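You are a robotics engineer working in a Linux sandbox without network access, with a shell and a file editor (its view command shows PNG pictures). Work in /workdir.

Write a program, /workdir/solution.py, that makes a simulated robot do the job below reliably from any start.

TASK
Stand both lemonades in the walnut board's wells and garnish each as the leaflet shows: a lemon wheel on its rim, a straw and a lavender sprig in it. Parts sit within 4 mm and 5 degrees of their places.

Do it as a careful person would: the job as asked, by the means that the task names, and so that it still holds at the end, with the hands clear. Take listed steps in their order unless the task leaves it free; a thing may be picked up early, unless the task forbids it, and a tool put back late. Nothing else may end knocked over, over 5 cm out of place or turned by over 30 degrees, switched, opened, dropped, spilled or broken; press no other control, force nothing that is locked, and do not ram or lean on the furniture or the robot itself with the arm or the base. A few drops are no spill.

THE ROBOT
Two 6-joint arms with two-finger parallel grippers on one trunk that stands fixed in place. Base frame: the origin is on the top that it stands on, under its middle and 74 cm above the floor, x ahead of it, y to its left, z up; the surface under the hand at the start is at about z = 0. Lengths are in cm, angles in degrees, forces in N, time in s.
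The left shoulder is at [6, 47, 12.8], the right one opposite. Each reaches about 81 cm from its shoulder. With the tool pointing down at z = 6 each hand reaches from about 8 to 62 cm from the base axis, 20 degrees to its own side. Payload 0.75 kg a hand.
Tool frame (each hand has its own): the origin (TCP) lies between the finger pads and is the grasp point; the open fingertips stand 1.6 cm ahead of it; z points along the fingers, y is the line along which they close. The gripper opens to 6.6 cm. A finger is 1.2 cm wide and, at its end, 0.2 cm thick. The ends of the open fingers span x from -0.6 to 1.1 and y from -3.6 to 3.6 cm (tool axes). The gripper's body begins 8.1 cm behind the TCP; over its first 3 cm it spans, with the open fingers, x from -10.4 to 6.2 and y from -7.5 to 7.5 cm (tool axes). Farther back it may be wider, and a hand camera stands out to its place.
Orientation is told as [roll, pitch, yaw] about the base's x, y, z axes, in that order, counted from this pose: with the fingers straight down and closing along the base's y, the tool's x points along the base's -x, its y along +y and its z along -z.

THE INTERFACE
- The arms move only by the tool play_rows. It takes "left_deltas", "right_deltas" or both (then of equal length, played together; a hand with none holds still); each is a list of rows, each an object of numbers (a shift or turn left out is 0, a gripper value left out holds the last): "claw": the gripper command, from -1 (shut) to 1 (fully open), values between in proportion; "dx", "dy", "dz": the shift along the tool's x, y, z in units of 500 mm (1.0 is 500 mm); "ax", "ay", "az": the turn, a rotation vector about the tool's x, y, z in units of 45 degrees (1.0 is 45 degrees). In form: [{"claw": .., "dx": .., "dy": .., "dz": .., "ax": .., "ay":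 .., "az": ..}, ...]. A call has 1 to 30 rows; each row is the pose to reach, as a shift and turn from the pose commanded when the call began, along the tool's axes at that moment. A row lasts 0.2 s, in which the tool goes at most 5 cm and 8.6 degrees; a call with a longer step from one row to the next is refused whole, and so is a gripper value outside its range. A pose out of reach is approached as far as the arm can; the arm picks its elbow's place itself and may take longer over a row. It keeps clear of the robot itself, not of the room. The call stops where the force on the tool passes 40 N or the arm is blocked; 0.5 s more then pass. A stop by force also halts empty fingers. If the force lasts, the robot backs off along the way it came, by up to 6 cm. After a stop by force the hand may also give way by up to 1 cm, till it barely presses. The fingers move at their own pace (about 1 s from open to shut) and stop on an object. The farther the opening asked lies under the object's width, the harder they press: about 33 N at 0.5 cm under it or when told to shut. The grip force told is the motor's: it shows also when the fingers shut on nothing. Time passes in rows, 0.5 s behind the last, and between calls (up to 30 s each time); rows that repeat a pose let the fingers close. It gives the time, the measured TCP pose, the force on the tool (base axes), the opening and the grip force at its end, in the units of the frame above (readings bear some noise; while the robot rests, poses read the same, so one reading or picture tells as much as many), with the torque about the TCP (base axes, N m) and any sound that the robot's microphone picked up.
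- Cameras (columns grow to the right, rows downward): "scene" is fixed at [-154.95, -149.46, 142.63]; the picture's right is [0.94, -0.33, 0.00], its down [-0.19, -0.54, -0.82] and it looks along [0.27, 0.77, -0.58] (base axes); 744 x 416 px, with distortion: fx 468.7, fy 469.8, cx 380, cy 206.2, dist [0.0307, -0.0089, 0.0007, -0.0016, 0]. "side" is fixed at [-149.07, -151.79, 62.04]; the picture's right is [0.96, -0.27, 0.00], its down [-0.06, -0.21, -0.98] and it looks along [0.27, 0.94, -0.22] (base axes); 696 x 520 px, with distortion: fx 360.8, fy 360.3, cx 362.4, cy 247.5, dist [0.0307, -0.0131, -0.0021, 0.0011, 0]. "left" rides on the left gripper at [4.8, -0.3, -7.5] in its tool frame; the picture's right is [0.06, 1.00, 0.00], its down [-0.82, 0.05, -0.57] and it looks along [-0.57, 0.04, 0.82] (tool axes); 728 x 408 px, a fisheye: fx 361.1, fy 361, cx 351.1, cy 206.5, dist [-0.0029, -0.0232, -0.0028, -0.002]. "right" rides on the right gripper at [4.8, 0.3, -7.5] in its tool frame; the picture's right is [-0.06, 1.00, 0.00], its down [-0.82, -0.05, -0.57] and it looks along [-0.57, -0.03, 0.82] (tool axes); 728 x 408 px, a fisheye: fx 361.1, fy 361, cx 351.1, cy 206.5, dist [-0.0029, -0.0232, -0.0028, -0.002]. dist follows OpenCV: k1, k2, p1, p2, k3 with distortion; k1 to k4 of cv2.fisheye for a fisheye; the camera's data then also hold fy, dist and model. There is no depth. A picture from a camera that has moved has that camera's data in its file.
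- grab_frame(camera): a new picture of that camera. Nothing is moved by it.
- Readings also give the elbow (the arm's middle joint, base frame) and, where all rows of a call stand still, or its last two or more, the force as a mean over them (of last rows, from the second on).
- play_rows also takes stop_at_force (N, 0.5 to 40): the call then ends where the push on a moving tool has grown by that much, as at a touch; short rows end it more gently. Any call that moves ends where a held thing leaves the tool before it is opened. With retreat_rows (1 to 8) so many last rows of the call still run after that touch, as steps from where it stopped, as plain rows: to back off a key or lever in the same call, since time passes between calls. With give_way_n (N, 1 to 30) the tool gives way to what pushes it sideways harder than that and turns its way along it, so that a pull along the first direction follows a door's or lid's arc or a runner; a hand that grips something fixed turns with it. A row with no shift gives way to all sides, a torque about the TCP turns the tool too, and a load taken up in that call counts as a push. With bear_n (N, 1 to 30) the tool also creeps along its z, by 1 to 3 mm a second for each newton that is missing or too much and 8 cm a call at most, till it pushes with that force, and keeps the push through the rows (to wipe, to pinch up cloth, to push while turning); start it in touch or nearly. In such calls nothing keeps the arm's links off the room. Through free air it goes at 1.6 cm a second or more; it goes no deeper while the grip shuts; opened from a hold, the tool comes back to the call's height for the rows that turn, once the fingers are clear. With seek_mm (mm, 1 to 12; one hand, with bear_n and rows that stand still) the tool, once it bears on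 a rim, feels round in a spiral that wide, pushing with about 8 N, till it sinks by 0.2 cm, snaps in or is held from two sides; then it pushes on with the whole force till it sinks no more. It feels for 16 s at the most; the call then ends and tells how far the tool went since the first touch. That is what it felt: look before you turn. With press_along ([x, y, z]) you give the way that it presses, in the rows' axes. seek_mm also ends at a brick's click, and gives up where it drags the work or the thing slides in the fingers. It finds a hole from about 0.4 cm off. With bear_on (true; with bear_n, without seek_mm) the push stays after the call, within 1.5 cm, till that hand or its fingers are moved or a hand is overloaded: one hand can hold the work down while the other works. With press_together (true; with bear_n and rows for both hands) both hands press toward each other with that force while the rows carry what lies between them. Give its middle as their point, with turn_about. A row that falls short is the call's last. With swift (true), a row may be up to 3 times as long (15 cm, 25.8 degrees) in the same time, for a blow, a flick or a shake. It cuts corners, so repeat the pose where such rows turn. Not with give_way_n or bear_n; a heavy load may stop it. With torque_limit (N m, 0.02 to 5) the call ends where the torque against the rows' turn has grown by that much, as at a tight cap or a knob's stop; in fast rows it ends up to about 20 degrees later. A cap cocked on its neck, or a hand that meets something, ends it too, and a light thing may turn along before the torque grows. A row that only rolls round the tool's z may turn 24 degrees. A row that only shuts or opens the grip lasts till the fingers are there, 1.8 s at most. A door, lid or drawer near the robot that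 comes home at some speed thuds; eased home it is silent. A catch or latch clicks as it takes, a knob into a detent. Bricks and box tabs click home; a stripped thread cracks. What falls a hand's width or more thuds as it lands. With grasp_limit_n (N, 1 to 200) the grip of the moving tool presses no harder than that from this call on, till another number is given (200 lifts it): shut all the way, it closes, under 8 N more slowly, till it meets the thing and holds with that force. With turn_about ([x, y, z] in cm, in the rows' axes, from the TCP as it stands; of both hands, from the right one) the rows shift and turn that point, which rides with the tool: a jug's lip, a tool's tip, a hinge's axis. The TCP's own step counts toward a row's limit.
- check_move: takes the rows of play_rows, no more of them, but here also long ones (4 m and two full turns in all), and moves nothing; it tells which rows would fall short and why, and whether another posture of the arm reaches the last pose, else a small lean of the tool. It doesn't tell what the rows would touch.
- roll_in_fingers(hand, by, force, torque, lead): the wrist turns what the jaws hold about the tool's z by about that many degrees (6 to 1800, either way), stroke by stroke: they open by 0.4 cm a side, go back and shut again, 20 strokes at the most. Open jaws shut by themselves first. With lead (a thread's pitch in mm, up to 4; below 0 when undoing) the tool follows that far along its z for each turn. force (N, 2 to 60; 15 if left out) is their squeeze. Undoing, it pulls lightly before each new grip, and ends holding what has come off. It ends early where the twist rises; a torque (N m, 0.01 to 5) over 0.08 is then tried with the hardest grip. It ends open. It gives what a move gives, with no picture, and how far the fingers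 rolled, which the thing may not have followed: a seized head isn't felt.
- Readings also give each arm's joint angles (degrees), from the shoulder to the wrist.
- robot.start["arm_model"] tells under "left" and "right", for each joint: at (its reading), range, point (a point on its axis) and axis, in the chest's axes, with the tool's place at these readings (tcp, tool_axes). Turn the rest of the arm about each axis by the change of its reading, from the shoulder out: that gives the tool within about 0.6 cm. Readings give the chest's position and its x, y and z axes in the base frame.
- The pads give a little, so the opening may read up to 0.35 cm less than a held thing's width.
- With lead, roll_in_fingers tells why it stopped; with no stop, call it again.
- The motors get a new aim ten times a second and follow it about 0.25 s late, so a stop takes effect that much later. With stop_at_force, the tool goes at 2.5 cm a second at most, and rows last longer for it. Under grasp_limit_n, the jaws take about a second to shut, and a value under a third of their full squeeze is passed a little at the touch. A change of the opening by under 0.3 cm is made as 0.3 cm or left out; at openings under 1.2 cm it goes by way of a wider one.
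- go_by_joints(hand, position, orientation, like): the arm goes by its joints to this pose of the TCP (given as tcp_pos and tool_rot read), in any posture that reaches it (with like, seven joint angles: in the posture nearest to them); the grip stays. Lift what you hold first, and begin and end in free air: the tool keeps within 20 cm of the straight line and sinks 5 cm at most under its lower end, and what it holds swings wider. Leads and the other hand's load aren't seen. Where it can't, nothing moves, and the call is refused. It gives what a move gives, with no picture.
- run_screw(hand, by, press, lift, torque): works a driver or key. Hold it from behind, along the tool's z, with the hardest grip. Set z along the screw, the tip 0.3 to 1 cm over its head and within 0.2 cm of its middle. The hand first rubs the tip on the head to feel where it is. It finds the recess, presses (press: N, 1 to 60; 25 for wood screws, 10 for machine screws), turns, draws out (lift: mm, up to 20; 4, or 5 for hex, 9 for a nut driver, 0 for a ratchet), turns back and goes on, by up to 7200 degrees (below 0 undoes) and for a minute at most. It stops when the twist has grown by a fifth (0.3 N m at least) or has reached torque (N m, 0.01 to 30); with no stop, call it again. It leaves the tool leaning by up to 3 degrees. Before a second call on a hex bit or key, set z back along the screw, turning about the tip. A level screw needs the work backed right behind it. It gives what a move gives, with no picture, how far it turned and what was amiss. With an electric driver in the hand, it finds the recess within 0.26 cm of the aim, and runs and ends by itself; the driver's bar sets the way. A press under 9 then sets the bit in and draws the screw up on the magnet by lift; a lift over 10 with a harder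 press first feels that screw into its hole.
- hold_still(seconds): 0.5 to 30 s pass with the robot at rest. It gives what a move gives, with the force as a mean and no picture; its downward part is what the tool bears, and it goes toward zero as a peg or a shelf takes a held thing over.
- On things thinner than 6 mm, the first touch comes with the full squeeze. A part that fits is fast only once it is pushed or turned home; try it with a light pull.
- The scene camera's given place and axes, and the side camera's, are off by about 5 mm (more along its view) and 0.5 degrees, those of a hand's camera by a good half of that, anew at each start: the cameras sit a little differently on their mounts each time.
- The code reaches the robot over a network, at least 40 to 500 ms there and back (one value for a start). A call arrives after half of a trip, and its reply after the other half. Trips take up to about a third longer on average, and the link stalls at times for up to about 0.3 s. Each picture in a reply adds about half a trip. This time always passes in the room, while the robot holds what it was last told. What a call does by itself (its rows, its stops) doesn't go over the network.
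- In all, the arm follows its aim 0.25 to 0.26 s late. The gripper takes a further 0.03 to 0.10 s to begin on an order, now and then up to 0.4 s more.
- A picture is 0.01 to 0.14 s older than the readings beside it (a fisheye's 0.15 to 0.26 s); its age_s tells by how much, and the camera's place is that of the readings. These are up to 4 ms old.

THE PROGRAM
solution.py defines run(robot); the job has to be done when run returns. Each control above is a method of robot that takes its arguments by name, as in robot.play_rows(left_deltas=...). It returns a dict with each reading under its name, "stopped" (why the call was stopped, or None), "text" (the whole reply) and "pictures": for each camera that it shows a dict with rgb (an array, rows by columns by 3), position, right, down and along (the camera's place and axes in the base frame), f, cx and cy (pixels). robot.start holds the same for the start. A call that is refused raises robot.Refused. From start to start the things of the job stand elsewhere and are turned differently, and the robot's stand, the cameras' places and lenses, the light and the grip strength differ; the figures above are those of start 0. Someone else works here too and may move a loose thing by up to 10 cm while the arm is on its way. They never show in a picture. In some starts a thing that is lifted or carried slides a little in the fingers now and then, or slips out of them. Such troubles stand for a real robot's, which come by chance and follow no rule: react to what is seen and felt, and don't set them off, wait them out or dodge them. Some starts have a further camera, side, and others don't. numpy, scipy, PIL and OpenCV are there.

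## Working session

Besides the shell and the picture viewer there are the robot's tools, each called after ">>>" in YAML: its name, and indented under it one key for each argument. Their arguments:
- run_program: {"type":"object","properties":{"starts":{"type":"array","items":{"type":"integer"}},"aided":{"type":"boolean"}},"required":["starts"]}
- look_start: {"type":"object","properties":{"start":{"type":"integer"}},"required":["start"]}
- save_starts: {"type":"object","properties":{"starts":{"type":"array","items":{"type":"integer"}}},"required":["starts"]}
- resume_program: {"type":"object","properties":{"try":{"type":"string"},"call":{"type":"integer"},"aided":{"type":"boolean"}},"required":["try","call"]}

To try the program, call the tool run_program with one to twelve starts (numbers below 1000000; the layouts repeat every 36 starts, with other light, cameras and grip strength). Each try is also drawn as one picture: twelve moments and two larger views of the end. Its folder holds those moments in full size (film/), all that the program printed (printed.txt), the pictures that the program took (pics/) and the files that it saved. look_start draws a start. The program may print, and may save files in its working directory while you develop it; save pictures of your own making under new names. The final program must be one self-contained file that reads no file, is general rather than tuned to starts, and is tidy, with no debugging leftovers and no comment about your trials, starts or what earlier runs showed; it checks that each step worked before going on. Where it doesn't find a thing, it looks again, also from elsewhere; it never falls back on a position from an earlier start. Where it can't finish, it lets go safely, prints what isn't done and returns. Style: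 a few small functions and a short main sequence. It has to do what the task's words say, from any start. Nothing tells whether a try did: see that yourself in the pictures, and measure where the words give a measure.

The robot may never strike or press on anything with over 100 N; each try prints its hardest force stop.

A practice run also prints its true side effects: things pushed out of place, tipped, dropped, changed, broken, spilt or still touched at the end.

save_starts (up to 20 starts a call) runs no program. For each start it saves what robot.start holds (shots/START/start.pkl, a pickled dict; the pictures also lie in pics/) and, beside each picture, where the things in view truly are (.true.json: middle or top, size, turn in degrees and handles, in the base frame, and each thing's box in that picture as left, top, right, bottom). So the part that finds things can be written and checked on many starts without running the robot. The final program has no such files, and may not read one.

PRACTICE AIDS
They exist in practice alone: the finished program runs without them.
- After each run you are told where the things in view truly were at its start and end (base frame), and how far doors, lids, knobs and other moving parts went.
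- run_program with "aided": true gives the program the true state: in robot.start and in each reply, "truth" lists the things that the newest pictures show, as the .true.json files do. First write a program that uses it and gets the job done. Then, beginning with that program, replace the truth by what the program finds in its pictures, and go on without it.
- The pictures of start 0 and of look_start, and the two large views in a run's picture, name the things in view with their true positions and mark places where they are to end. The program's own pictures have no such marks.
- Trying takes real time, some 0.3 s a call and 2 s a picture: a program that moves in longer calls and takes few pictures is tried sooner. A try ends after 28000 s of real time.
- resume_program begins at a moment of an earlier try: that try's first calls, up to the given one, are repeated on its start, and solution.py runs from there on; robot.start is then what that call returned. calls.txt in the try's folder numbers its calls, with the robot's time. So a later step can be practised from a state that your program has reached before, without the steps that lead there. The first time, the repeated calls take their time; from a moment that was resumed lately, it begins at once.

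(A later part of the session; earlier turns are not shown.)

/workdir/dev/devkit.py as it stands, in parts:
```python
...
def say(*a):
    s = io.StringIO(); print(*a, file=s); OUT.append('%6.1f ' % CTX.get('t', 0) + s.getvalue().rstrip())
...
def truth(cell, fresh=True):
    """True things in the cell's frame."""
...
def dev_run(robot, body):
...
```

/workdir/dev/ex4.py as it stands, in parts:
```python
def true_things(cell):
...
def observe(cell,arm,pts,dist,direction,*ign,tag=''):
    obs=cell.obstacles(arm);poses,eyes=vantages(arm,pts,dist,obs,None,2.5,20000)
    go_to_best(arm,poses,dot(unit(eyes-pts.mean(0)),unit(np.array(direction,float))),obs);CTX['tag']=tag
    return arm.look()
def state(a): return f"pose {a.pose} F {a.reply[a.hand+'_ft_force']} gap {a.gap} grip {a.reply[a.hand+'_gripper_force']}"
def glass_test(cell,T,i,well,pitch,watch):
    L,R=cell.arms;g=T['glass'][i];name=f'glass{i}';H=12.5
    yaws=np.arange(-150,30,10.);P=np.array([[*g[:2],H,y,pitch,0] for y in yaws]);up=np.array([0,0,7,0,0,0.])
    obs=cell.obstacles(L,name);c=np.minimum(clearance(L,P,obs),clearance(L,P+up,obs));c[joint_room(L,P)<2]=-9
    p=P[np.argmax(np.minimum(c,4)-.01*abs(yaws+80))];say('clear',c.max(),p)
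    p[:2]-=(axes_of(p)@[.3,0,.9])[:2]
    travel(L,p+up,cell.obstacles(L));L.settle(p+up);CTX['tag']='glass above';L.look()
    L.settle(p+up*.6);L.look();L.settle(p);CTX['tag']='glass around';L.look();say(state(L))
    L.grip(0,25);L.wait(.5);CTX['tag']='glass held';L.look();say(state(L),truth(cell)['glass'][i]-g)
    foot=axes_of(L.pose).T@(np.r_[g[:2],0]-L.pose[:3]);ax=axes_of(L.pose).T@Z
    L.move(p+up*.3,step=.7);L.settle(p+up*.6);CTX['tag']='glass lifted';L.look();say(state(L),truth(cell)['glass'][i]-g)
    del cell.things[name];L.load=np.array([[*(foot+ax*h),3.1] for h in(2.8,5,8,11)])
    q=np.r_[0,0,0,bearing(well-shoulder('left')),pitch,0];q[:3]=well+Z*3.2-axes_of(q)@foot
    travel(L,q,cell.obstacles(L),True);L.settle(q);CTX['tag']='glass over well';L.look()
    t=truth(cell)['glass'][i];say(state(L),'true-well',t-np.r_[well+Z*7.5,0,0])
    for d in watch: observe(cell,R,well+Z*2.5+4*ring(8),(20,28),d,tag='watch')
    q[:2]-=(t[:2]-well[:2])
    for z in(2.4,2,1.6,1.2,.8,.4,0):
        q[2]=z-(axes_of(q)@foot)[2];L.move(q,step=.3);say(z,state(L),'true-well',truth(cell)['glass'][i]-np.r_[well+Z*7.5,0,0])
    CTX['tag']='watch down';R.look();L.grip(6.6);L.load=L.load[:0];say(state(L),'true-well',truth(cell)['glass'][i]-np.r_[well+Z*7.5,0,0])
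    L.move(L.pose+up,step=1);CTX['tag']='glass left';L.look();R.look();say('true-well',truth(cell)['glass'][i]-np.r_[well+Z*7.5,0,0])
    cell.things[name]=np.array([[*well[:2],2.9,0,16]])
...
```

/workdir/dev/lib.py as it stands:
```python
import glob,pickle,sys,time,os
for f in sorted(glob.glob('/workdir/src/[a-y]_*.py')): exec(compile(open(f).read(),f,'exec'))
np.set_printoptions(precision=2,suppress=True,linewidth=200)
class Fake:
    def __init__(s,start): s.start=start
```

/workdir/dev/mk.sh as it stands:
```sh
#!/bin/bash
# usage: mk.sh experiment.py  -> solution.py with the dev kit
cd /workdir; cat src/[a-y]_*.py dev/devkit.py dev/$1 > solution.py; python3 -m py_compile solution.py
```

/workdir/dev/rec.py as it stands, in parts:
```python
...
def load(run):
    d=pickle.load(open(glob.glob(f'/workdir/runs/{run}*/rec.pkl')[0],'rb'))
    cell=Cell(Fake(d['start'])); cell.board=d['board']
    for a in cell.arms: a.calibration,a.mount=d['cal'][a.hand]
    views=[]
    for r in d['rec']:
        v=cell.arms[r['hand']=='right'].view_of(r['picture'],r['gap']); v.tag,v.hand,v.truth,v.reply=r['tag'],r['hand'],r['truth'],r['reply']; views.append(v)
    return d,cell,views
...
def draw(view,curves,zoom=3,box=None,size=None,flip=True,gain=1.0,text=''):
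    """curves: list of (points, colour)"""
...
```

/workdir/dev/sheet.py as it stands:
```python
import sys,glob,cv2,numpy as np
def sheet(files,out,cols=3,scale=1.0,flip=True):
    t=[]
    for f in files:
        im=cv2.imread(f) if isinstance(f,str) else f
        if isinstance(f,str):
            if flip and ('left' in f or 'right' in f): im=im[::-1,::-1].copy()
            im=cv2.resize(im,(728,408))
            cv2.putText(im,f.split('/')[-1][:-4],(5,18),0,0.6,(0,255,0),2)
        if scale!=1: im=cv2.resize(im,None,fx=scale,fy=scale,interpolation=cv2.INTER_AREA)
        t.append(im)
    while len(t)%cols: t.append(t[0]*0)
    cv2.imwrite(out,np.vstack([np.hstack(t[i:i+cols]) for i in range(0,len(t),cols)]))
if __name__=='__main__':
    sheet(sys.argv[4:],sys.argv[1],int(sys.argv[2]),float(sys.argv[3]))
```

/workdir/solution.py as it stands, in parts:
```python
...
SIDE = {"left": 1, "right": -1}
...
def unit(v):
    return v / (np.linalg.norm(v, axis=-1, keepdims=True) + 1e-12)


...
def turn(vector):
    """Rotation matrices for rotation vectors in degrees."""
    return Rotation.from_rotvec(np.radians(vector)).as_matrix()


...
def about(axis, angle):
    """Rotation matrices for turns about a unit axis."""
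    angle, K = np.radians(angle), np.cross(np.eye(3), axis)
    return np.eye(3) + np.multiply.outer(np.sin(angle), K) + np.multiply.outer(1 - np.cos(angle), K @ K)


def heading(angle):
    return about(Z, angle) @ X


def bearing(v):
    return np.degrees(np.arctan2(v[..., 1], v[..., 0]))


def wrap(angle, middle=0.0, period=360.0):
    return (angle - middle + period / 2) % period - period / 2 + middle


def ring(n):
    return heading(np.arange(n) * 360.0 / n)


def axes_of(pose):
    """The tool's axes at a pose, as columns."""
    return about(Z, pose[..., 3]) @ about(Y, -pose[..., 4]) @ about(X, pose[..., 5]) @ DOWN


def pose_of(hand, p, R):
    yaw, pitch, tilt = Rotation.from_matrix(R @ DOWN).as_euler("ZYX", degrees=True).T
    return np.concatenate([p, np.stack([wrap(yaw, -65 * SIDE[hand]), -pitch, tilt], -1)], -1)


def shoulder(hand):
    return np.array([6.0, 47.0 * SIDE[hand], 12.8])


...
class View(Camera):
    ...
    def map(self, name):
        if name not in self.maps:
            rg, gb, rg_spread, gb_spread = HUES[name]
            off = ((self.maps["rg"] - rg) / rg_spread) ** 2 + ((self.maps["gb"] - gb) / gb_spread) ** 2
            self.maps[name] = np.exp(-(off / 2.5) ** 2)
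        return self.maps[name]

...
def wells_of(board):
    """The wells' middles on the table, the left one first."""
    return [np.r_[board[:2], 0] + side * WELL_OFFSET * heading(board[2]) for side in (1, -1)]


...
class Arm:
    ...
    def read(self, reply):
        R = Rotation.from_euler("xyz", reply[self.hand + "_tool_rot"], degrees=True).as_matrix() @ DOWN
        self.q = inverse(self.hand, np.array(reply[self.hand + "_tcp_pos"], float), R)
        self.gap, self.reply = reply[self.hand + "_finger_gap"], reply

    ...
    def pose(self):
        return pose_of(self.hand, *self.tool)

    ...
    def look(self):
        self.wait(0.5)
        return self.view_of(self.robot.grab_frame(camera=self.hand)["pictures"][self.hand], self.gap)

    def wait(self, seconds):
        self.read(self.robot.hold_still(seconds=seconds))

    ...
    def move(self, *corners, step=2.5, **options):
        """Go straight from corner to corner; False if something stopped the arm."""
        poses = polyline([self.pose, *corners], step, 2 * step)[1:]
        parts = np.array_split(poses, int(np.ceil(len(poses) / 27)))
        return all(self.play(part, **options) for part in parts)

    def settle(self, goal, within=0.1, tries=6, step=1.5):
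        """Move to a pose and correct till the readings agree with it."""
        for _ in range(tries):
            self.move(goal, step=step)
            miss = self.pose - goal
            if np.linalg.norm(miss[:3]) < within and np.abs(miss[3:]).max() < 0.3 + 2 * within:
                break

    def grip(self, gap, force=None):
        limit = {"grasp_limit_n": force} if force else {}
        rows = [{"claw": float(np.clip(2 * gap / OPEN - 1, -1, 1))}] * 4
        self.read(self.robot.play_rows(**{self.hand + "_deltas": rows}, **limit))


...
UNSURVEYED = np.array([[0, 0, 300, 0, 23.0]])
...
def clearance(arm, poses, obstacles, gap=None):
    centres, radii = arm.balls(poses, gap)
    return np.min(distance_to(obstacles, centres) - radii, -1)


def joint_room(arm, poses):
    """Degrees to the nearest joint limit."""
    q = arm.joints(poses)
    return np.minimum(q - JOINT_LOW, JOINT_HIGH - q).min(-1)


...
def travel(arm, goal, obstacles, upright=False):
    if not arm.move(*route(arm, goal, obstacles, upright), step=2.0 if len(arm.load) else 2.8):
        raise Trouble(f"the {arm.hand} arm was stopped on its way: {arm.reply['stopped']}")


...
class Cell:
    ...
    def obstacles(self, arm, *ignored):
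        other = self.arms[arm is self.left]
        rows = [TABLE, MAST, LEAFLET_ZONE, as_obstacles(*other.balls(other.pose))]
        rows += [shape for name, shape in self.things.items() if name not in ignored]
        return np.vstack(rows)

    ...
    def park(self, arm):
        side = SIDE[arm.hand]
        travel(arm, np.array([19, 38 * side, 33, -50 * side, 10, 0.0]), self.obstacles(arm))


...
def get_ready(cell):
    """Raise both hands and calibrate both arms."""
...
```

View /tmp/s.png

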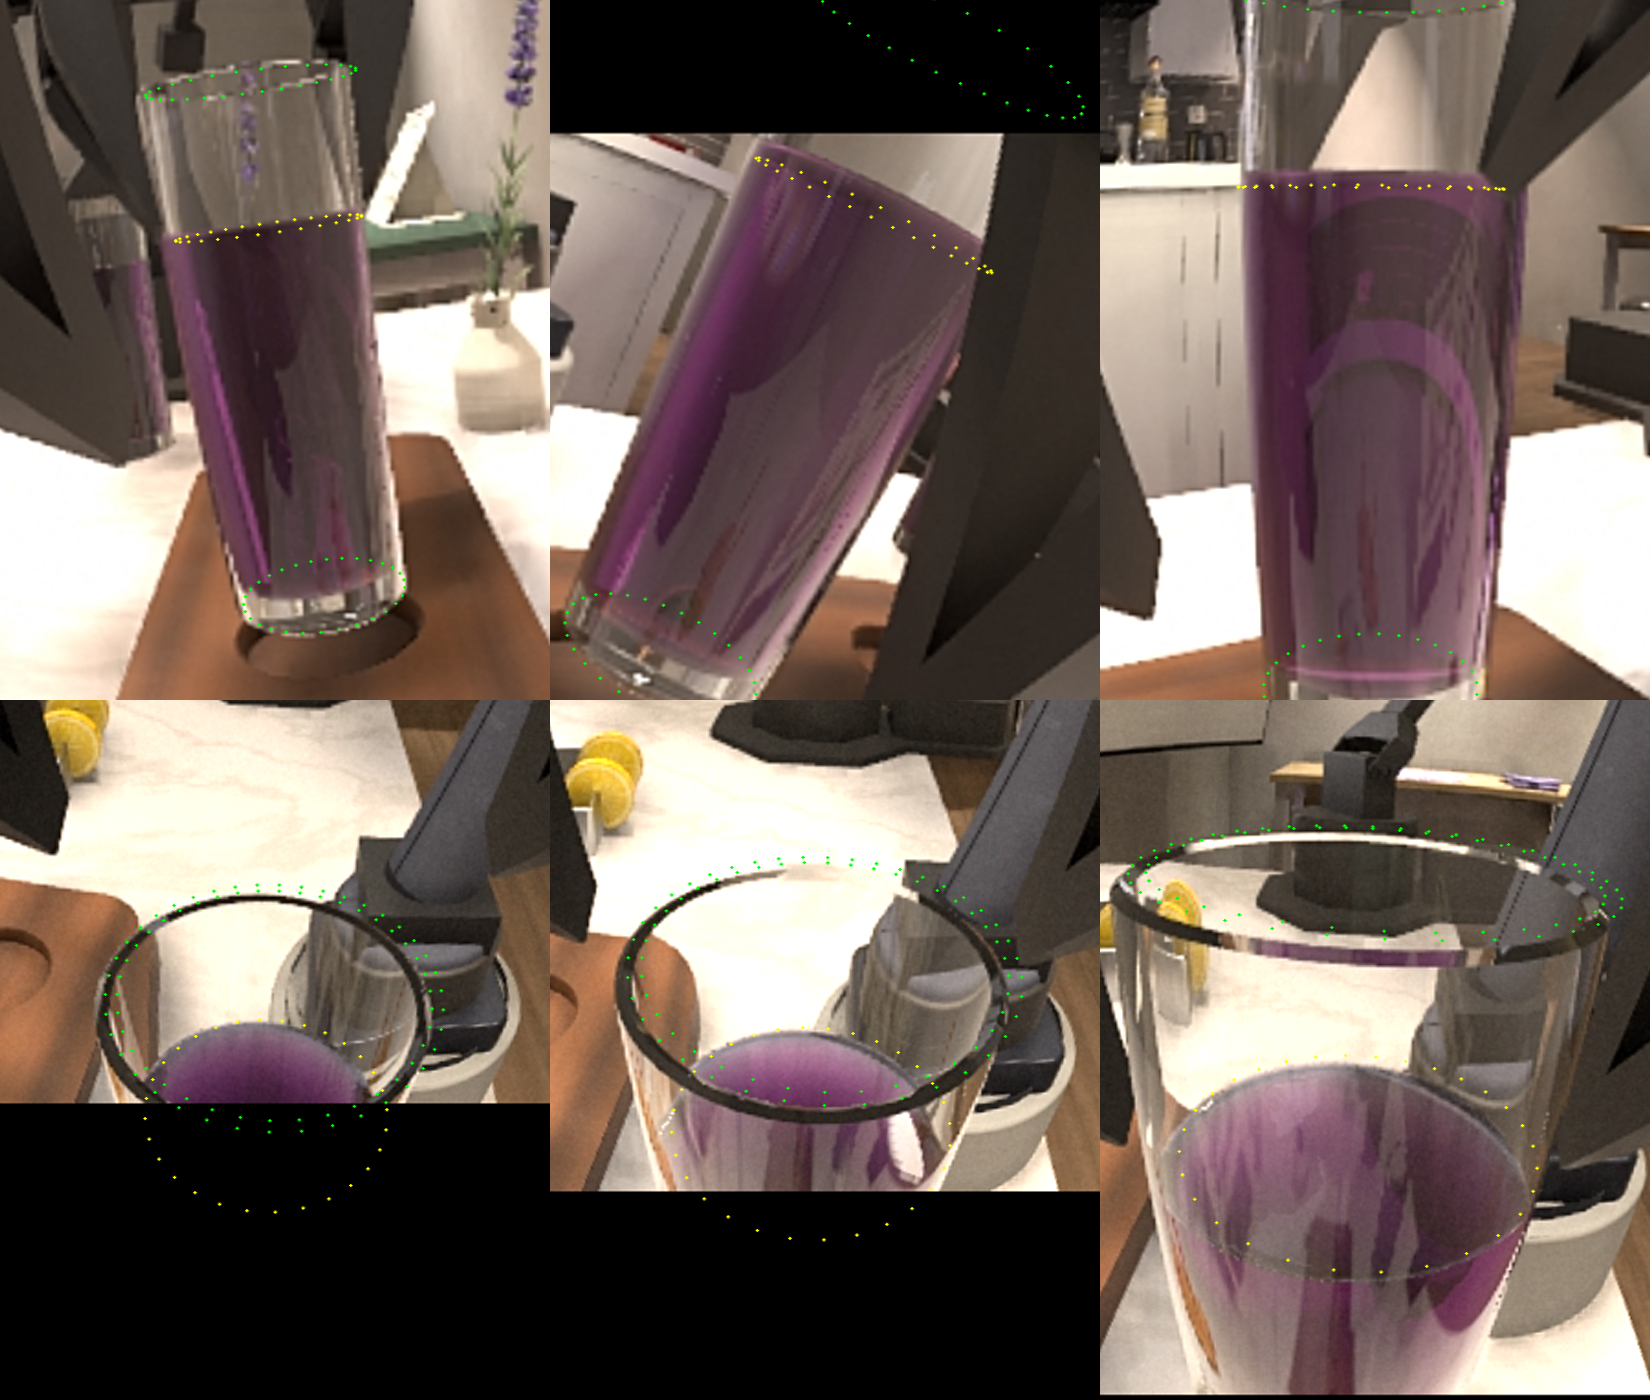

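```bash
cd /workdir && python3 - <<'E'
s=open('dev/ex4.py').read()
common=s[:s.index('def glass_test')]
open('dev/devkit.py','a').write(common+'''
def fast_ready(cell):
    key=str(cell.left.robot.start['left_tcp_pos'])
    if key not in CACHE: return get_ready(cell)
    c=CACHE[key];cell.board=np.array(c['board']);cell.things['unsurveyed']=UNSURVEYED
    for a in cell.arms:
        a.calibration=np.array(c[a.hand][0]);a.mount=tuple(map(np.array,c[a.hand][1]))
        back = 6 * unit((shoulder(a.hand) - a.pose[:3])[:2]);a.move(np.r_[a.pose[:2] + back, 30.5, a.pose[3:]]);cell.park(a)
''')
open('dev/cache.py','w').write('''import pickle,glob
C={}
for f in sorted(glob.glob('/workdir/runs/*/rec.pkl')):
    import os
    j=f[:-7]+'cal.txt'
    if not os.path.exists(j):
        d=pickle.load(open(f,'rb'))
        open(j,'w').write(repr({} if d['board'] is None else {str(d['start']['left_tcp_pos']):dict(board=d['board'].tolist(),**{h:(c.tolist(),[m[0].tolist(),m[1].tolist()]) for h,(c,m) in d['cal'].items()})}))
for j in sorted(glob.glob('/workdir/runs/*/cal.txt')): C.update(eval(open(j).read()))
print('CACHE =',repr(C))
''')
open('dev/mk.sh','w').write('''#!/bin/bash
# usage: mk.sh experiment.py  -> solution.py with the dev kit
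cd /workdir; (cat src/[a-y]_*.py dev/devkit.py; python3 dev/cache.py; cat dev/$1) > solution.py; python3 -m py_compile solution.py
''')
E
cat > dev/ex5.py <<'E'
TIP=np.array([.35,0,1.2]);UP=np.array([0,0,1,0,0,0.])
def at(point,angles,local=TIP):
    p=np.zeros(np.shape(angles)[:-1]+(6,));p[...,3:]=angles;p[...,:3]=point-axes_of(p)@local;return p
def choose(arm,cell,point,angles,ign,lift,gap=None,prefer=0):
    P=at(point,np.array(angles,float));obs=cell.obstacles(arm,*ign)
    c=np.minimum(clearance(arm,P,obs,gap),clearance(arm,P+lift*UP,obs,gap));c[np.minimum(joint_room(arm,P),joint_room(arm,P+lift*UP))<1]=-9
    i=np.argmax(np.minimum(c,3)+prefer);say('choose',P[i],'clear',c[i]);return P[i]
def snap(arm,tag): CTX['tag']=tag;return arm.look()
def glass_test(cell,T,i,well):
    L,R=cell.arms;g=T['glass'][i];name=f'glass{i}';yaws=np.arange(-150,30,10.)
    p=choose(L,cell,g[:3]+4*Z,[[y,30,0] for y in yaws],[name],7,None,-.01*abs(yaws+80))
    travel(L,p+7*UP,cell.obstacles(L));L.settle(p+5*UP);snap(L,'glass above');L.settle(p)
    L.grip(0,30);foot=axes_of(L.pose).T@(np.r_[g[:2],0]-L.pose[:3]);ax=axes_of(L.pose).T@Z
    L.move(p+4*UP,step=.7);del cell.things[name];L.load=np.array([[*(foot+ax*h),3.1] for h in(2.8,5,8,11)])
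    ang=[bearing(well-shoulder('left')),30,0];q=at(well+2.6*Z,ang,foot)
    travel(L,q,cell.obstacles(L),True);L.settle(q)
    t=truth(cell)['glass'][i];say(state(L),'true-well',t-np.r_[well+Z*7.5,0,0])
    L.move(q-1.9*UP,step=.2);say(state(L),'true-well',truth(cell)['glass'][i]-np.r_[well+Z*7.5,0,0])
    L.grip(6.6);L.load=L.load[:0];L.move(L.pose+7*UP,step=1);say('true-well',truth(cell)['glass'][i]-np.r_[well+Z*7.5,0,0])
    cell.things[name]=np.array([[*well[:2],2.9,0,15.8]])
def wheel_test(cell,T,i,k,side,pitch,force,off):
    L,R=cell.arms;w=T['wheel'][i];name=f'wheel{i}';R.grip(2.6)
    p=choose(R,cell,w[:3]+1.3*Z,[[w[3],pitch,0]],[name,'dish'],5)
    travel(R,p+7*UP,cell.obstacles(R));snap(R,'wheel above');R.settle(p+3.5*UP);snap(R,'wheel above');R.settle(p);snap(R,'wheel around')
    R.grip(0,force);snap(R,'wheel held');say('wheel held',state(R),truth(cell)['wheel'][i]-w)
    loc=axes_of(R.pose).T@(w[:3]-R.pose[:3])
    for z in(1,2,4):
        R.move(p+z*UP,step=.3);say(z,state(R),truth(cell)['wheel'][i]-w)
    snap(R,'wheel lifted');del cell.things[name];R.load=np.array([[*loc,2.5]])
    g=truth(cell)['glass'][k];out=side*heading(cell.board[2]);seat=np.r_[g[:2],15.8]+2.8*out
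    q=at(seat+3.6*Z,[cell.board[2],pitch,0],loc);say('room',joint_room(R,q))
    travel(R,q+2*UP,cell.obstacles(R));snap(R,'wheel over');R.settle(q);snap(R,'wheel over')
    def rel():
        t=truth(cell)['wheel'];t=min(t,key=lambda a:np.linalg.norm(a[:3]-seat));return np.r_[about(Z,cell.board[2]).T@(t[:3]-seat),wrap(t[3]-cell.board[2],0,180),t[4]]
    say(state(R),rel())
    observe(cell,L,seat+2*Z+3*ring(8),(14,20),heading(cell.board[2]+90)+.1*Z,tag='watch wheel')
    q[:2]-=(about(Z,cell.board[2])@(rel()[:3]-[off,0,0]))[:2];R.settle(q,.06);say(state(R),rel())
    for z in(1,2,3,3.7,4.1,4.4):
        R.move(q-z*UP,step=.2);say(z,state(R),rel());snap(L,'watch wheel')
    snap(R,'wheel down');R.grip(2.4);R.load=R.load[:0];say('open',state(R),rel());R.move(R.pose+4*UP,step=.7);snap(R,'wheel left');snap(L,'watch wheel');say(rel(),truth(cell)['glass'][k]-g)
    cell.things[name]=np.array([[*(seat+s*out)[:2],.6,13,18.2-abs(s)*.4] for s in(-2,-1,0,1,2)]);cell.park(L)
def stick_test(cell,arm,kind,i,k,height,force,place,lean):
    T=truth(cell);s=T[kind][i];name=f'{kind}{i}';length={'straw':20,'sprig':23}[kind];other=cell.arms[arm is cell.left];arm.grip(3.5)
    d=Z if kind=='straw' else about(Z,s[3])@about(Y,s[4])@Z
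    if kind=='sprig':
        v=min(T['vase'],key=lambda v:np.linalg.norm(v[:2]-s[:2]));h=unit(np.r_[s[:2]-v[:2],0]);d=np.cos(np.radians(s[4]))*Z+np.sin(np.radians(s[4]))*h;say('lean dir',bearing(h),s)
    foot=s[:3]-length/2*d;S=turn(unit(np.cross(Z,d))*np.degrees(np.arccos(d[2])))
    yaws=np.arange(-90,91,10.)-65*SIDE[arm.hand]
    ang=[pose_of(arm.hand,Z,S@axes_of(np.array([0,0,0,y,60,0.])))[3:] for y in yaws]
    p=choose(arm,cell,foot+height*d,ang,[name],8,None,-.01*abs(yaws+65*SIDE[arm.hand]));back=np.r_[-axes_of(p)[:,2],0,0,0]
    travel(arm,p+6*back,cell.obstacles(arm));snap(arm,kind+' ahead');arm.settle(p+3*back);snap(arm,kind+' ahead');arm.settle(p);snap(arm,kind+' around')
    arm.grip(0,force);snap(arm,kind+' held');say(kind,'held',state(arm),truth(cell)[kind][i]-s)
    loc=axes_of(arm.pose).T@(foot-arm.pose[:3]);ax=axes_of(arm.pose).T@d
    arm.move(p+8*np.r_[d,0,0,0],step=.5);snap(arm,kind+' lifted');say(state(arm),truth(cell)[kind][i]-s)
    del cell.things[name];arm.load=np.array([[*(loc+ax*h),.7] for h in np.arange(0.7,length,1.5)])
    g=truth(cell)['glass'][k];tgt=np.r_[g[:2],17.5]+place;obs=cell.obstacles(arm)
    Q=at(tgt,np.array([[y,60,0] for y in yaws]),loc);c=np.minimum(clearance(arm,Q-15*UP,cell.obstacles(arm,f'glass{k}','board'),3),.8)+.01*np.minimum(joint_room(arm,Q),20);c[joint_room(arm,Q)<1]=-9
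    q=Q[np.argmax(c)];say('place',q,c.max());travel(arm,q,obs);arm.settle(q);snap(arm,kind+' over')
    def rel(): return truth(cell)[kind][i]-np.r_[tgt[:2],length/2,0,0]
    say(state(arm),rel());observe(cell,other,tgt+np.array([[0,0,-6],[0,0,16.]]),(28,40),heading(cell.board[2]-90)*.5-Y*SIDE[arm.hand]+.1*Z,tag='watch '+kind)
    for z in(5,12,14.5,15.2,15.8):
        arm.move(q-z*UP,step=.6);say(z,state(arm),rel())
    snap(arm,kind+' down');snap(other,'watch '+kind)
    arm.grip(2.5);arm.load=arm.load[:0];say('open',rel());arm.move(arm.pose+5*np.r_[-axes_of(q)[:,2],0,0,0],step=.7);arm.wait(2);snap(arm,kind+' left');snap(other,'watch '+kind);say('left',rel())
    cell.things[name]=np.array([[*g[:2],3,15,length+2]]);cell.park(arm);cell.park(other)
def body(cell):
    fast_ready(cell);L,R=cell.arms
    T=true_things(cell);W=wells_of(cell.board);n=heading(cell.board[2]-90)
    glass_test(cell,T,0,W[1]);glass_test(cell,T,1,W[0]);cell.park(L)
    wheel_test(cell,T,0,1,1,40,5,0);wheel_test(cell,T,1,0,-1,30,5,0.2);cell.park(R);R.grip(6.6)
    stick_test(cell,R,'straw',1,1,18,15,.9*n,0);stick_test(cell,R,'straw',0,0,18,15,.9*n,0)
    stick_test(cell,L,'sprig',0,0,20,4,-.8*n,0);stick_test(cell,L,'sprig',1,1,17,4,-.8*n,0)
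def run(robot): dev_run(robot,body)
E
dev/mk.sh ex5.py
```

```text
(no output)
```

>>> run_program:
  starts: [3]
  aided: true

```text
start 3: the program ran to its end; ended at 659 s after 471 calls; force stops 1, the hardest at 46 N; side effects: none; picture: runs/010_start3/film.png
truly, at the start (base frame, cm): walnut serving board middle [18.0, 4.5, 0.9], turned -93.0 degrees; slim lemonade glass middle [5.2, 10.1, 7.5], turned -68.0 degrees; slit lemon wheel middle [20.1, -21.1, 3.2], turned 9.0 degrees; copper straw middle [33.7, -22.4, 10.6], turned -70.0 degrees; cut lavender sprig middle [29.3, 18.6, 11.2], turned -89.0 degrees; slim lemonade glass middle [7.5, 26.5, 7.5], turned -72.0 degrees; slit lemon wheel middle [21.0, -26.6, 3.2], turned 9.0 degrees; copper straw middle [35.6, -27.7, 10.6], turned -70.0 degrees; cut lavender sprig middle [15.7, 32.7, 11.2], turned -91.0 degrees; leaflet middle [48.0, 12.8, 13.3], turned -103.0 degrees; white bud vase middle [28.6, 21.1, 3.5], turned -88.0 degrees; steel garnish dish middle [23.8, -23.3, 1.8], turned -81.0 degrees; bamboo straw holder middle [34.6, -25.0, 2.5], turned -70.0 degrees; white bud vase middle [14.6, 35.0, 3.5], turned -89.0 degrees
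truly, at the end (base frame, cm): walnut serving board middle [18.0, 4.5, 0.9], turned -93.0 degrees; slim lemonade glass middle [17.9, -1.5, 8.3], turned -65.0 degrees; slit lemon wheel middle [18.4, 13.3, 15.4], turned 83.0 degrees; copper straw middle [18.7, -3.0, 11.9], turned 11.0 degrees; cut lavender sprig middle [17.3, -1.7, 13.5], turned -80.0 degrees; slim lemonade glass middle [18.4, 10.6, 8.3], turned -104.0 degrees; slit lemon wheel middle [17.7, -4.1, 15.4], turned 85.0 degrees; copper straw middle [19.2, 11.9, 11.9], turned -8.0 degrees; cut lavender sprig middle [19.6, 11.6, 13.0], turned -156.0 degrees; white bud vase middle [14.6, 35.0, 3.5], turned -89.0 degrees; steel garnish dish middle [23.9, -23.3, 1.8], turned -81.0 degrees; bamboo straw holder middle [34.6, -25.0, 2.5], turned -70.0 degrees; white bud vase middle [28.6, 21.1, 3.5], turned -88.0 degrees; leaflet middle [48.0, 12.8, 13.3], turned -103.0 degrees
```

```bash
cd /workdir && cat runs/010_start3/out.txt | cut -c1-200
```

```text
   9.8 choose [  5.02  10.45  12.71 -80.    30.     0.  ] clear 4.022835445404053
  43.5 pose [ 17.53  -1.12  15.12 -76.65  30.04   0.16] F [0.2, 0.6, -3.5] gap 5.55 grip 22.3 true-well [  0.21  -0.01   2.   -65.3    2.  ]
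  46.7 pose [ 17.57  -1.27  13.88 -76.42  30.66  -0.04] F [0.3, 0.8, 4.3] gap 5.55 grip 22.4 true-well [  0.21  -0.01   0.8  -64.3    1.  ]
  51.3 true-well [  0.11   0.09   0.8  -64.3    0.  ]
  51.3 choose [  7.23  26.74  12.71 -40.    30.     0.  ] clear 3.032851982116699
  84.5 pose [ 18.13  10.9   15.15 -71.77  29.62  -0.06] F [-0.2, -1.2, -3.9] gap 5.52 grip 21.6 true-well [   0.09    0.11    2.4  -104.3     0.  ]
  87.8 pose [ 18.22  10.82  13.56 -71.46  30.13  -0.  ] F [0.7, -0.6, 0.6] gap 5.52 grip 21.8 true-well [   0.09    0.11    0.8  -104.3     1.  ]
  92.3 true-well [   0.09    0.11    0.8  -104.3     0.  ]
  98.1 choose [ 19.31 -21.19   5.64   8.7   40.     0.  ] clear 2.0247902870178223
 119.1 wheel held pose [ 19.2  -21.14   5.63   8.94  39.91   0.01] F [0.6, 0.1, 0.3] gap 0.59 grip 5.1 [ 0.1 -0.1  0.1  0.   0. ]
 121.8 1 pose [ 19.3  -21.24   6.61   8.62  39.6    0.14] F [0.4, 1.1, 0.1] gap 0.59 grip 4.4 [ 0.1 -0.2  1.1  0.   0. ]
 124.0 2 pose [ 19.32 -21.26   7.68   8.31  40.04   0.2 ] F [-0.8, 0.2, -0.7] gap 0.59 grip 4.3 [ 0.2 -0.2  2.2  0.   0. ]
 126.9 4 pose [ 19.3  -21.26   9.68   8.39  39.96   0.1 ] F [-0.2, 0.4, 0.0] gap 0.59 grip 4.3 [ 0.1 -0.2  4.2  0.   0. ]
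 128.5 room 25.859574215951362
 140.5 pose [18.35 12.78 21.82 86.75 39.94 -0.17] F [0.8, -0.5, -0.4] gap 0.59 grip 4.4 [-0.3   0.13  3.5   0.    0.  ]
 148.7 pose [18.55 13.06 21.85 86.85 39.94 -0.05] F [-1.1, -2.9, -1.3] gap 0.59 grip 4.6 [0.   0.05 3.6  0.   0.  ]
 151.4 1 pose [18.48 13.06 20.64 86.21 39.95  0.52] F [0.4, -0.5, 0.2] gap 0.59 grip 4.3 [0.   0.05 2.4  0.   0.  ]
 155.5 2 pose [18.46 12.98 19.76 86.6  39.75  0.26] F [0.4, 1.2, 0.4] gap 0.59 grip 4.5 [-0.1   0.04  1.5   0.    0.  ]
 159.5 3 pose [18.6  12.93 18.73 86.4  39.65  0.07] F [-0.8, -1.7, -1.0] gap 0.59 grip 4.4 [-0.09 -0.06  0.5   0.    0.  ]
 163.5 3.7 pose [18.52 12.95 18.04 87.   39.96 -0.06] F [0.3, -0.4, 0.0] gap 0.59 grip 4.6 [-0.1   0.04 -0.2   1.    0.  ]
 167.0 4.1 pose [18.6  13.06 18.01 86.9  40.36 -0.17] F [0.1, -1.9, 0.5] gap 0.59 grip 4.4 [ 0.01 -0.05 -0.3   0.    0.  ]
 170.7 4.4 pose [18.52 12.99 17.74 86.62 39.96  0.22] F [-0.6, -4.5, -1.6] gap 0.59 grip 4.3 [-0.1   0.04 -0.4   0.    2.  ]
 175.9 open pose [18.53 13.11 17.78 86.62 40.16  0.21] F [0.0, 0.0, 0.6] gap 2.39 grip 0.1 [-0.1   0.04 -0.4   0.    2.  ]
 181.4 [-0.1   0.04 -0.4   0.    2.  ] [0. 0. 0. 0. 0.]
 187.9 choose [ 20.38 -26.66   5.71   8.7   30.     0.  ] clear 4.061602306365967
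 208.3 wheel held pose [ 20.34 -26.71   5.64   8.44  29.88   0.2 ] F [1.0, 0.1, -0.3] gap 0.62 grip 5.2 [ 0.1 -0.1  0.   0.   0. ]
 210.9 1 pose [ 20.36 -26.72   6.71   8.93  29.94   0.06] F [0.1, -1.1, 0.6] gap 0.62 grip 4.4 [ 0.1 -0.2  1.1  1.   0. ]
 213.2 2 pose [ 20.26 -26.71   7.69   9.02  29.96  -0.05] F [0.2, -0.8, -0.6] gap 0.62 grip 4.7 [-0.  -0.2  2.1  1.   0. ]
 216.1 4 pose [ 20.42 -26.6    9.66   9.    30.08   0.03] F [-0.4, -0.1, -0.3] gap 0.62 grip 5.5 [ 0.1 -0.   4.1  1.   0. ]
 217.6 room 29.12060721159491
 236.0 pose [17.48 -4.59 21.45 86.55 29.38  0.23] F [-0.8, 0.3, 0.3] gap 0.62 grip 5.1 [-0.4  -0.07  3.2   0.    1.  ]
 251.2 pose [17.35 -3.97 21.69 87.05 29.88  0.13] F [0.4, -0.1, 0.2] gap 0.62 grip 4.8 [0.29 0.07 3.4  1.   0.  ]
 253.7 1 pose [17.46 -3.87 20.62 86.46 29.77  0.11] F [0.7, 3.0, 1.1] gap 0.62 grip 5.3 [ 0.3  -0.03  2.3   0.    1.  ]
 257.5 2 pose [17.41 -4.01 19.78 86.57 29.78  0.03] F [0.6, -0.1, 0.2] gap 0.62 grip 5.4 [ 0.2  -0.04  1.5   0.    1.  ]
 261.6 3 pose [17.39 -4.02 18.61 86.68 29.59  0.06] F [-0.3, 0.2, 0.5] gap 0.62 grip 4.4 [ 0.2  -0.04  0.3   0.    2.  ]
 265.2 3.7 pose [17.37 -4.06 17.91 86.7  29.6   0.19] F [-1.0, -2.0, 0.6] gap 0.62 grip 4.9 [ 0.09  0.06 -0.4   0.    1.  ]
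 268.7 4.1 pose [17.47 -3.97 17.71 86.69 30.1  -0.11] F [-1.4, -3.3, 0.4] gap 0.62 grip 5.1 [ 0.1  -0.04 -0.4   0.    1.  ]
 272.1 4.4 pose [17.51 -3.93 17.7  87.09 30.31 -0.17] F [-0.9, -3.9, 4.4] gap 0.65 grip 5.8 [ 0.1  -0.14 -0.4   0.    2.  ]
 277.4 open pose [17.73 -3.95 17.66 86.7  30.21  0.03] F [-0.8, -1.4, 0.9] gap 2.42 grip 0.0 [ 0.1  -0.04 -0.4  -2.    2.  ]
 282.8 [ 0.1  -0.04 -0.4  -2.    2.  ] [ 0.1 -0.1  0.  -1.   0. ]
 297.8 choose [ 34.9  -28.58  19.5   65.    60.    -0.  ] clear 3.5011174201965334
 322.1 straw held pose [ 34.85 -28.52  19.39  64.31  59.84   0.76] F [0.3, -1.3, -0.9] gap 0.68 grip 18.2 [ 0.1 -0.   0.   0.   1. ]
 328.6 pose [ 34.94 -28.66  27.42  64.97  59.69  -0.23] F [0.4, -0.7, 0.9] gap 0.68 grip 18.0 [ 0.2 -0.2  8.   0.   0. ]
 328.6 place [ 19.51   9.7   36.28 125.    60.     0.  ] 0.12363636493682867
 347.8 pose [ 19.63   9.75  36.24 124.68  60.02   0.26] F [0.0, -0.5, -1.4] gap 0.68 grip 17.9 [ -0.    -0.35  17.2  -10.3    1.  ]
 356.6 5 pose [ 19.75  10.01  30.49 123.97  59.95   1.21] F [3.4, 6.2, 1.5] gap 0.68 grip 18.2 [  0.1   -0.15  11.5  -10.3    1.  ]
 360.4 12 pose [ 19.7    9.91  24.34 124.93  59.97  -0.21] F [1.5, 2.5, -0.6] gap 0.68 grip 17.9 [  0.1   -0.15   5.3  -10.3    0.  ]
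 363.1 14.5 pose [ 19.47   9.58  21.87 124.98  59.78   0.01] F [-1.2, -1.4, -0.5] gap 0.68 grip 18.1 [ -0.1   -0.55   2.9  -10.3    0.  ]
 365.0 15.2 pose [ 19.47   9.5   21.35 125.48  60.06  -0.58] F [-1.5, -3.3, -2.3] gap 0.68 grip 18.0 [ -0.1   -0.55   2.4  -10.3    0.  ]
 366.9 15.8 pose [ 19.5    9.59  21.09 126.66  60.42  -1.65] F [-1.9, -4.1, -0.8] gap 0.68 grip 18.1 [ -0.    -0.45   2.1  -10.3    0.  ]
 372.5 open [  0.3    0.05   2.   -10.3    3.  ]
 381.1 left [  0.01   1.45   1.9  -10.3   10.  ]
 391.8 choose [ 33.03 -23.27  19.5   65.    60.    -0.  ] clear 7.310650062561035
 420.1 straw held pose [ 33.1  -23.38  19.37  64.75  59.78   0.32] F [1.0, 1.5, 0.4] gap 0.68 grip 16.4 [ 0.2 -0.1  0.   0.   1. ]
 426.6 pose [ 33.16 -23.38  27.66  64.94  60.25  -0.15] F [-0.2, 1.1, 0.5] gap 0.68 grip 15.9 [ 0.3 -0.   8.3  0.   1. ]
 426.6 place [ 19.47  -2.09  36.26 145.    60.     0.  ] 0.1142792701721192
 439.6 pose [ 19.54  -2.03  36.29 145.08  60.08  -0.35] F [1.3, 0.9, 1.6] gap 0.68 grip 15.7 [ 0.3  -0.05 17.3   9.7   0.  ]
 450.8 5 pose [ 19.59  -1.93  31.   144.61  60.1    0.35] F [-0.2, -1.3, -1.1] gap 0.68 grip 15.7 [ 0.4  -0.06 12.    9.7   1.  ]
 454.7 12 pose [ 19.44  -2.17  24.3  145.35  59.94  -0.31] F [-2.4, -2.9, -1.1] gap 0.68 grip 16.1 [ 0.3  -0.25  5.3   9.7   0.  ]
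 457.1 14.5 pose [ 19.46  -2.07  21.77 145.3   59.91  -0.36] F [-1.9, -1.8, -1.3] gap 0.68 grip 15.9 [ 0.3  -0.15  2.8   9.7   0.  ]
 459.1 15.2 pose [ 19.55  -2.    21.06 144.91  59.85   0.03] F [-0.1, -0.1, -0.1] gap 0.68 grip 16.2 [ 0.4  -0.16  2.1   9.7   0.  ]
 461.0 15.8 pose [ 19.45  -1.9   20.98 145.52  60.8   -0.99] F [1.6, 1.1, 4.7] gap 0.68 grip 16.5 [ 0.4  -0.06  2.    8.7   1.  ]
 466.4 open [ 0.7  -0.96  2.    8.7   5.  ]
 475.2 left [-0.11 -1.45  1.9  10.7   8.  ]
 489.4 lean dir -81.55478861285677 [ 28.91  18.44  11.2  -88.3   24.  ]
 489.4 choose [ 29.12  15.37  20.13 -71.33  36.6    8.3 ] clear 4.234729862213134
 513.4 sprig held pose [ 29.1   15.37  19.97 -71.17  36.52   8.19] F [0.6, -0.7, 0.0] gap 0.96 grip 7.4 [-0.1  0.   0.  -2.   0. ]
 520.0 pose [ 29.6   12.07  27.33 -71.23  36.45   8.41] F [0.6, -1.2, 0.6] gap 0.96 grip 7.7 [ 0.48 -3.3   7.3  -2.    0.  ]
 520.0 place [ 16.36  -0.81  38.25 -55.    60.     0.  ] -2.6599209308624268
 531.0 pose [ 16.41  -0.83  38.26 -55.1   60.18   0.16] F [-0.2, -1.5, 2.5] gap 0.96 grip 7.4 [  0.2   -0.14  17.5  -79.3    0.  ]
 541.0 5 pose [ 16.39  -0.9   32.97 -55.52  59.69   0.41] F [-0.1, -3.4, 1.1] gap 0.96 grip 7.8 [ -0.    -0.14  12.2  -79.3    1.  ]
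 544.9 12 pose [ 16.41  -0.84  26.23 -54.31  59.92  -0.4 ] F [0.1, -0.7, -0.7] gap 0.96 grip 7.5 [ -0.    -0.04   5.4  -79.3    1.  ]
 547.5 14.5 pose [ 16.43  -0.67  23.59 -54.7   59.83  -0.  ] F [-0.7, 1.1, -1.8] gap 0.96 grip 8.0 [ -0.     0.06   2.8  -79.3    1.  ]
 549.1 15.2 pose [ 16.38  -0.79  23.1  -54.74  60.23  -0.03] F [0.3, 1.2, 0.2] gap 0.96 grip 7.8 [ -0.1   -0.04   2.3  -79.3    1.  ]
 551.0 15.8 pose [ 16.3   -1.    22.79 -55.37  60.4   -0.14] F [0.8, -1.5, 3.7] gap 0.96 grip 8.4 [ -0.2   -0.24   2.   -80.3    1.  ]
 556.3 open [  0.2   -0.24   2.   -80.3    3.  ]
 565.0 left [  0.2   -0.24   2.   -80.3    3.  ]
 576.2 lean dir -60.82506187216618 [ 15.89  32.71  11.2  -92.3   24.  ]
 576.2 choose [ 16.83  31.15  17.4  -63.41  36.04  -2.1 ] clear 9.146447372436523
 593.6 sprig held pose [ 16.88  31.14  17.38 -63.46  36.07  -2.14] F [-0.9, 0.6, 0.6] gap 1.08 grip 2.9 [ 0.1 -0.   0.   0.   0. ]
 600.1 pose [ 18.46  28.34  24.51 -63.25  35.76  -2.25] F [0.5, -0.5, -0.7] gap 1.08 grip 3.2 [ 1.59 -2.71  7.1   0.    0.  ]
 600.1 place [  18.08   11.29   35.39 -135.     60.      0.  ] -2.6842665672302246
 615.7 pose [  18.07   11.28   35.41 -134.48   59.98   -0.7 ] F [0.9, -0.4, 1.2] gap 1.08 grip 3.4 [   0.5    -0.04   17.3  -159.3     2.  ]
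 625.1 5 pose [  18.11   11.31   30.22 -134.55   59.86   -0.4 ] F [0.2, -0.7, 0.5] gap 1.08 grip 3.1 [   0.4    -0.04   12.1  -159.3     0.  ]
 629.0 12 pose [  18.08   11.34   23.3  -134.79   59.91   -0.41] F [-0.6, 0.7, 0.3] gap 1.08 grip 3.5 [   0.3    -0.04    5.2  -159.3     0.  ]
 631.5 14.5 pose [  18.05   10.91   22.3  -134.44   61.95    0.61] F [1.5, 0.7, 14.6] gap 1.08 grip 2.9 [   0.2    -0.74    4.2  -158.3     2.  ]
 633.8 15.2 pose [  18.13   10.85   22.26 -136.23   61.82    2.67] F [-0.3, 3.4, 29.8] gap 1.12 grip 4.2 [   0.39   -0.84    4.2  -158.3     2.  ]
 635.7 !! 455 play_rows {'stopped': 'stopped in row 4 (left hand): the force on the tool passed its limit at 46 N (the readings are from after the stop); the commanded pose is now the measured one'}
 635.7 15.8 pose [  18.14   10.76   22.38 -136.95   62.18    3.49] F [-0.7, -0.4, 1.9] gap 1.08 grip 3.2 [   0.39   -0.94    4.3  -158.3     3.  ]
 641.0 open [   0.4    -0.34    1.9  -158.3     6.  ]
 649.7 left [   2.      0.85    1.5  -156.3    18.  ]
 659.2 real 647 s
```

```bash
cd /workdir && cat > /tmp/t.py <<'E'
exec(open('/workdir/dev/rec.py').read())
d,cell,V=load('010')
print(' | '.join(f'{i} {v.hand[0]} {v.tag}' for i,v in enumerate(V)))
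def full(i,s=0.85): return draw(V[i],[],s,box=(0,0,728,408),text=f'{i} {V[i].hand} {V[i].tag}')
sheet([full(i) for i in (2,3,4,5,7,8,9,15,16,17,24,25)],'/tmp/s.png',3)
E
python3 /tmp/t.py
```

```text
0 l glass above | 1 l glass above | 2 r wheel above | 3 r wheel above | 4 r wheel around | 5 r wheel held | 6 r wheel lifted | 7 r wheel over | 8 r wheel over | 9 l watch wheel | 10 l watch wheel | 11 l watch wheel | 12 l watch wheel | 13 l watch wheel | 14 l watch wheel | 15 l watch wheel | 16 r wheel down | 17 r wheel left | 18 l watch wheel | 19 r wheel above | 20 r wheel above | 21 r wheel around | 22 r wheel held | 23 r wheel lifted | 24 r wheel over | 25 r wheel over | 26 l watch wheel | 27 l watch wheel | 28 l watch wheel | 29 l watch wheel | 30 l watch wheel | 31 l watch wheel | 32 l watch wheel | 33 r wheel down | 34 r wheel left | 35 l watch wheel | 36 r straw ahead | 37 r straw ahead | 38 r straw around | 39 r straw held | 40 r straw lifted | 41 r straw over | 42 l watch straw | 43 r straw down | 44 l watch straw | 45 r straw left | 46 l watch straw | 47 r straw ahead | 48 r straw ahead | 49 r straw around | 50 r straw held | 51 r straw lifted | 52 r straw over | 53 l watch straw | 54 r straw down | 55 l watch straw | 56 r straw left | 57 l watch straw | 58 l sprig ahead | 59 l sprig ahead | 60 l sprig around | 61 l sprig held | 62 l sprig lifted | 63 l sprig over | 64 r watch sprig | 65 l sprig down | 66 r watch sprig | 67 l sprig left | 68 r watch sprig | 69 l sprig ahead | 70 l sprig ahead | 71 l sprig around | 72 l sprig held | 73 l sprig lifted | 74 l sprig over | 75 r watch sprig | 76 l sprig down | 77 r watch sprig | 78 l sprig left | 79 r watch sprig
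```

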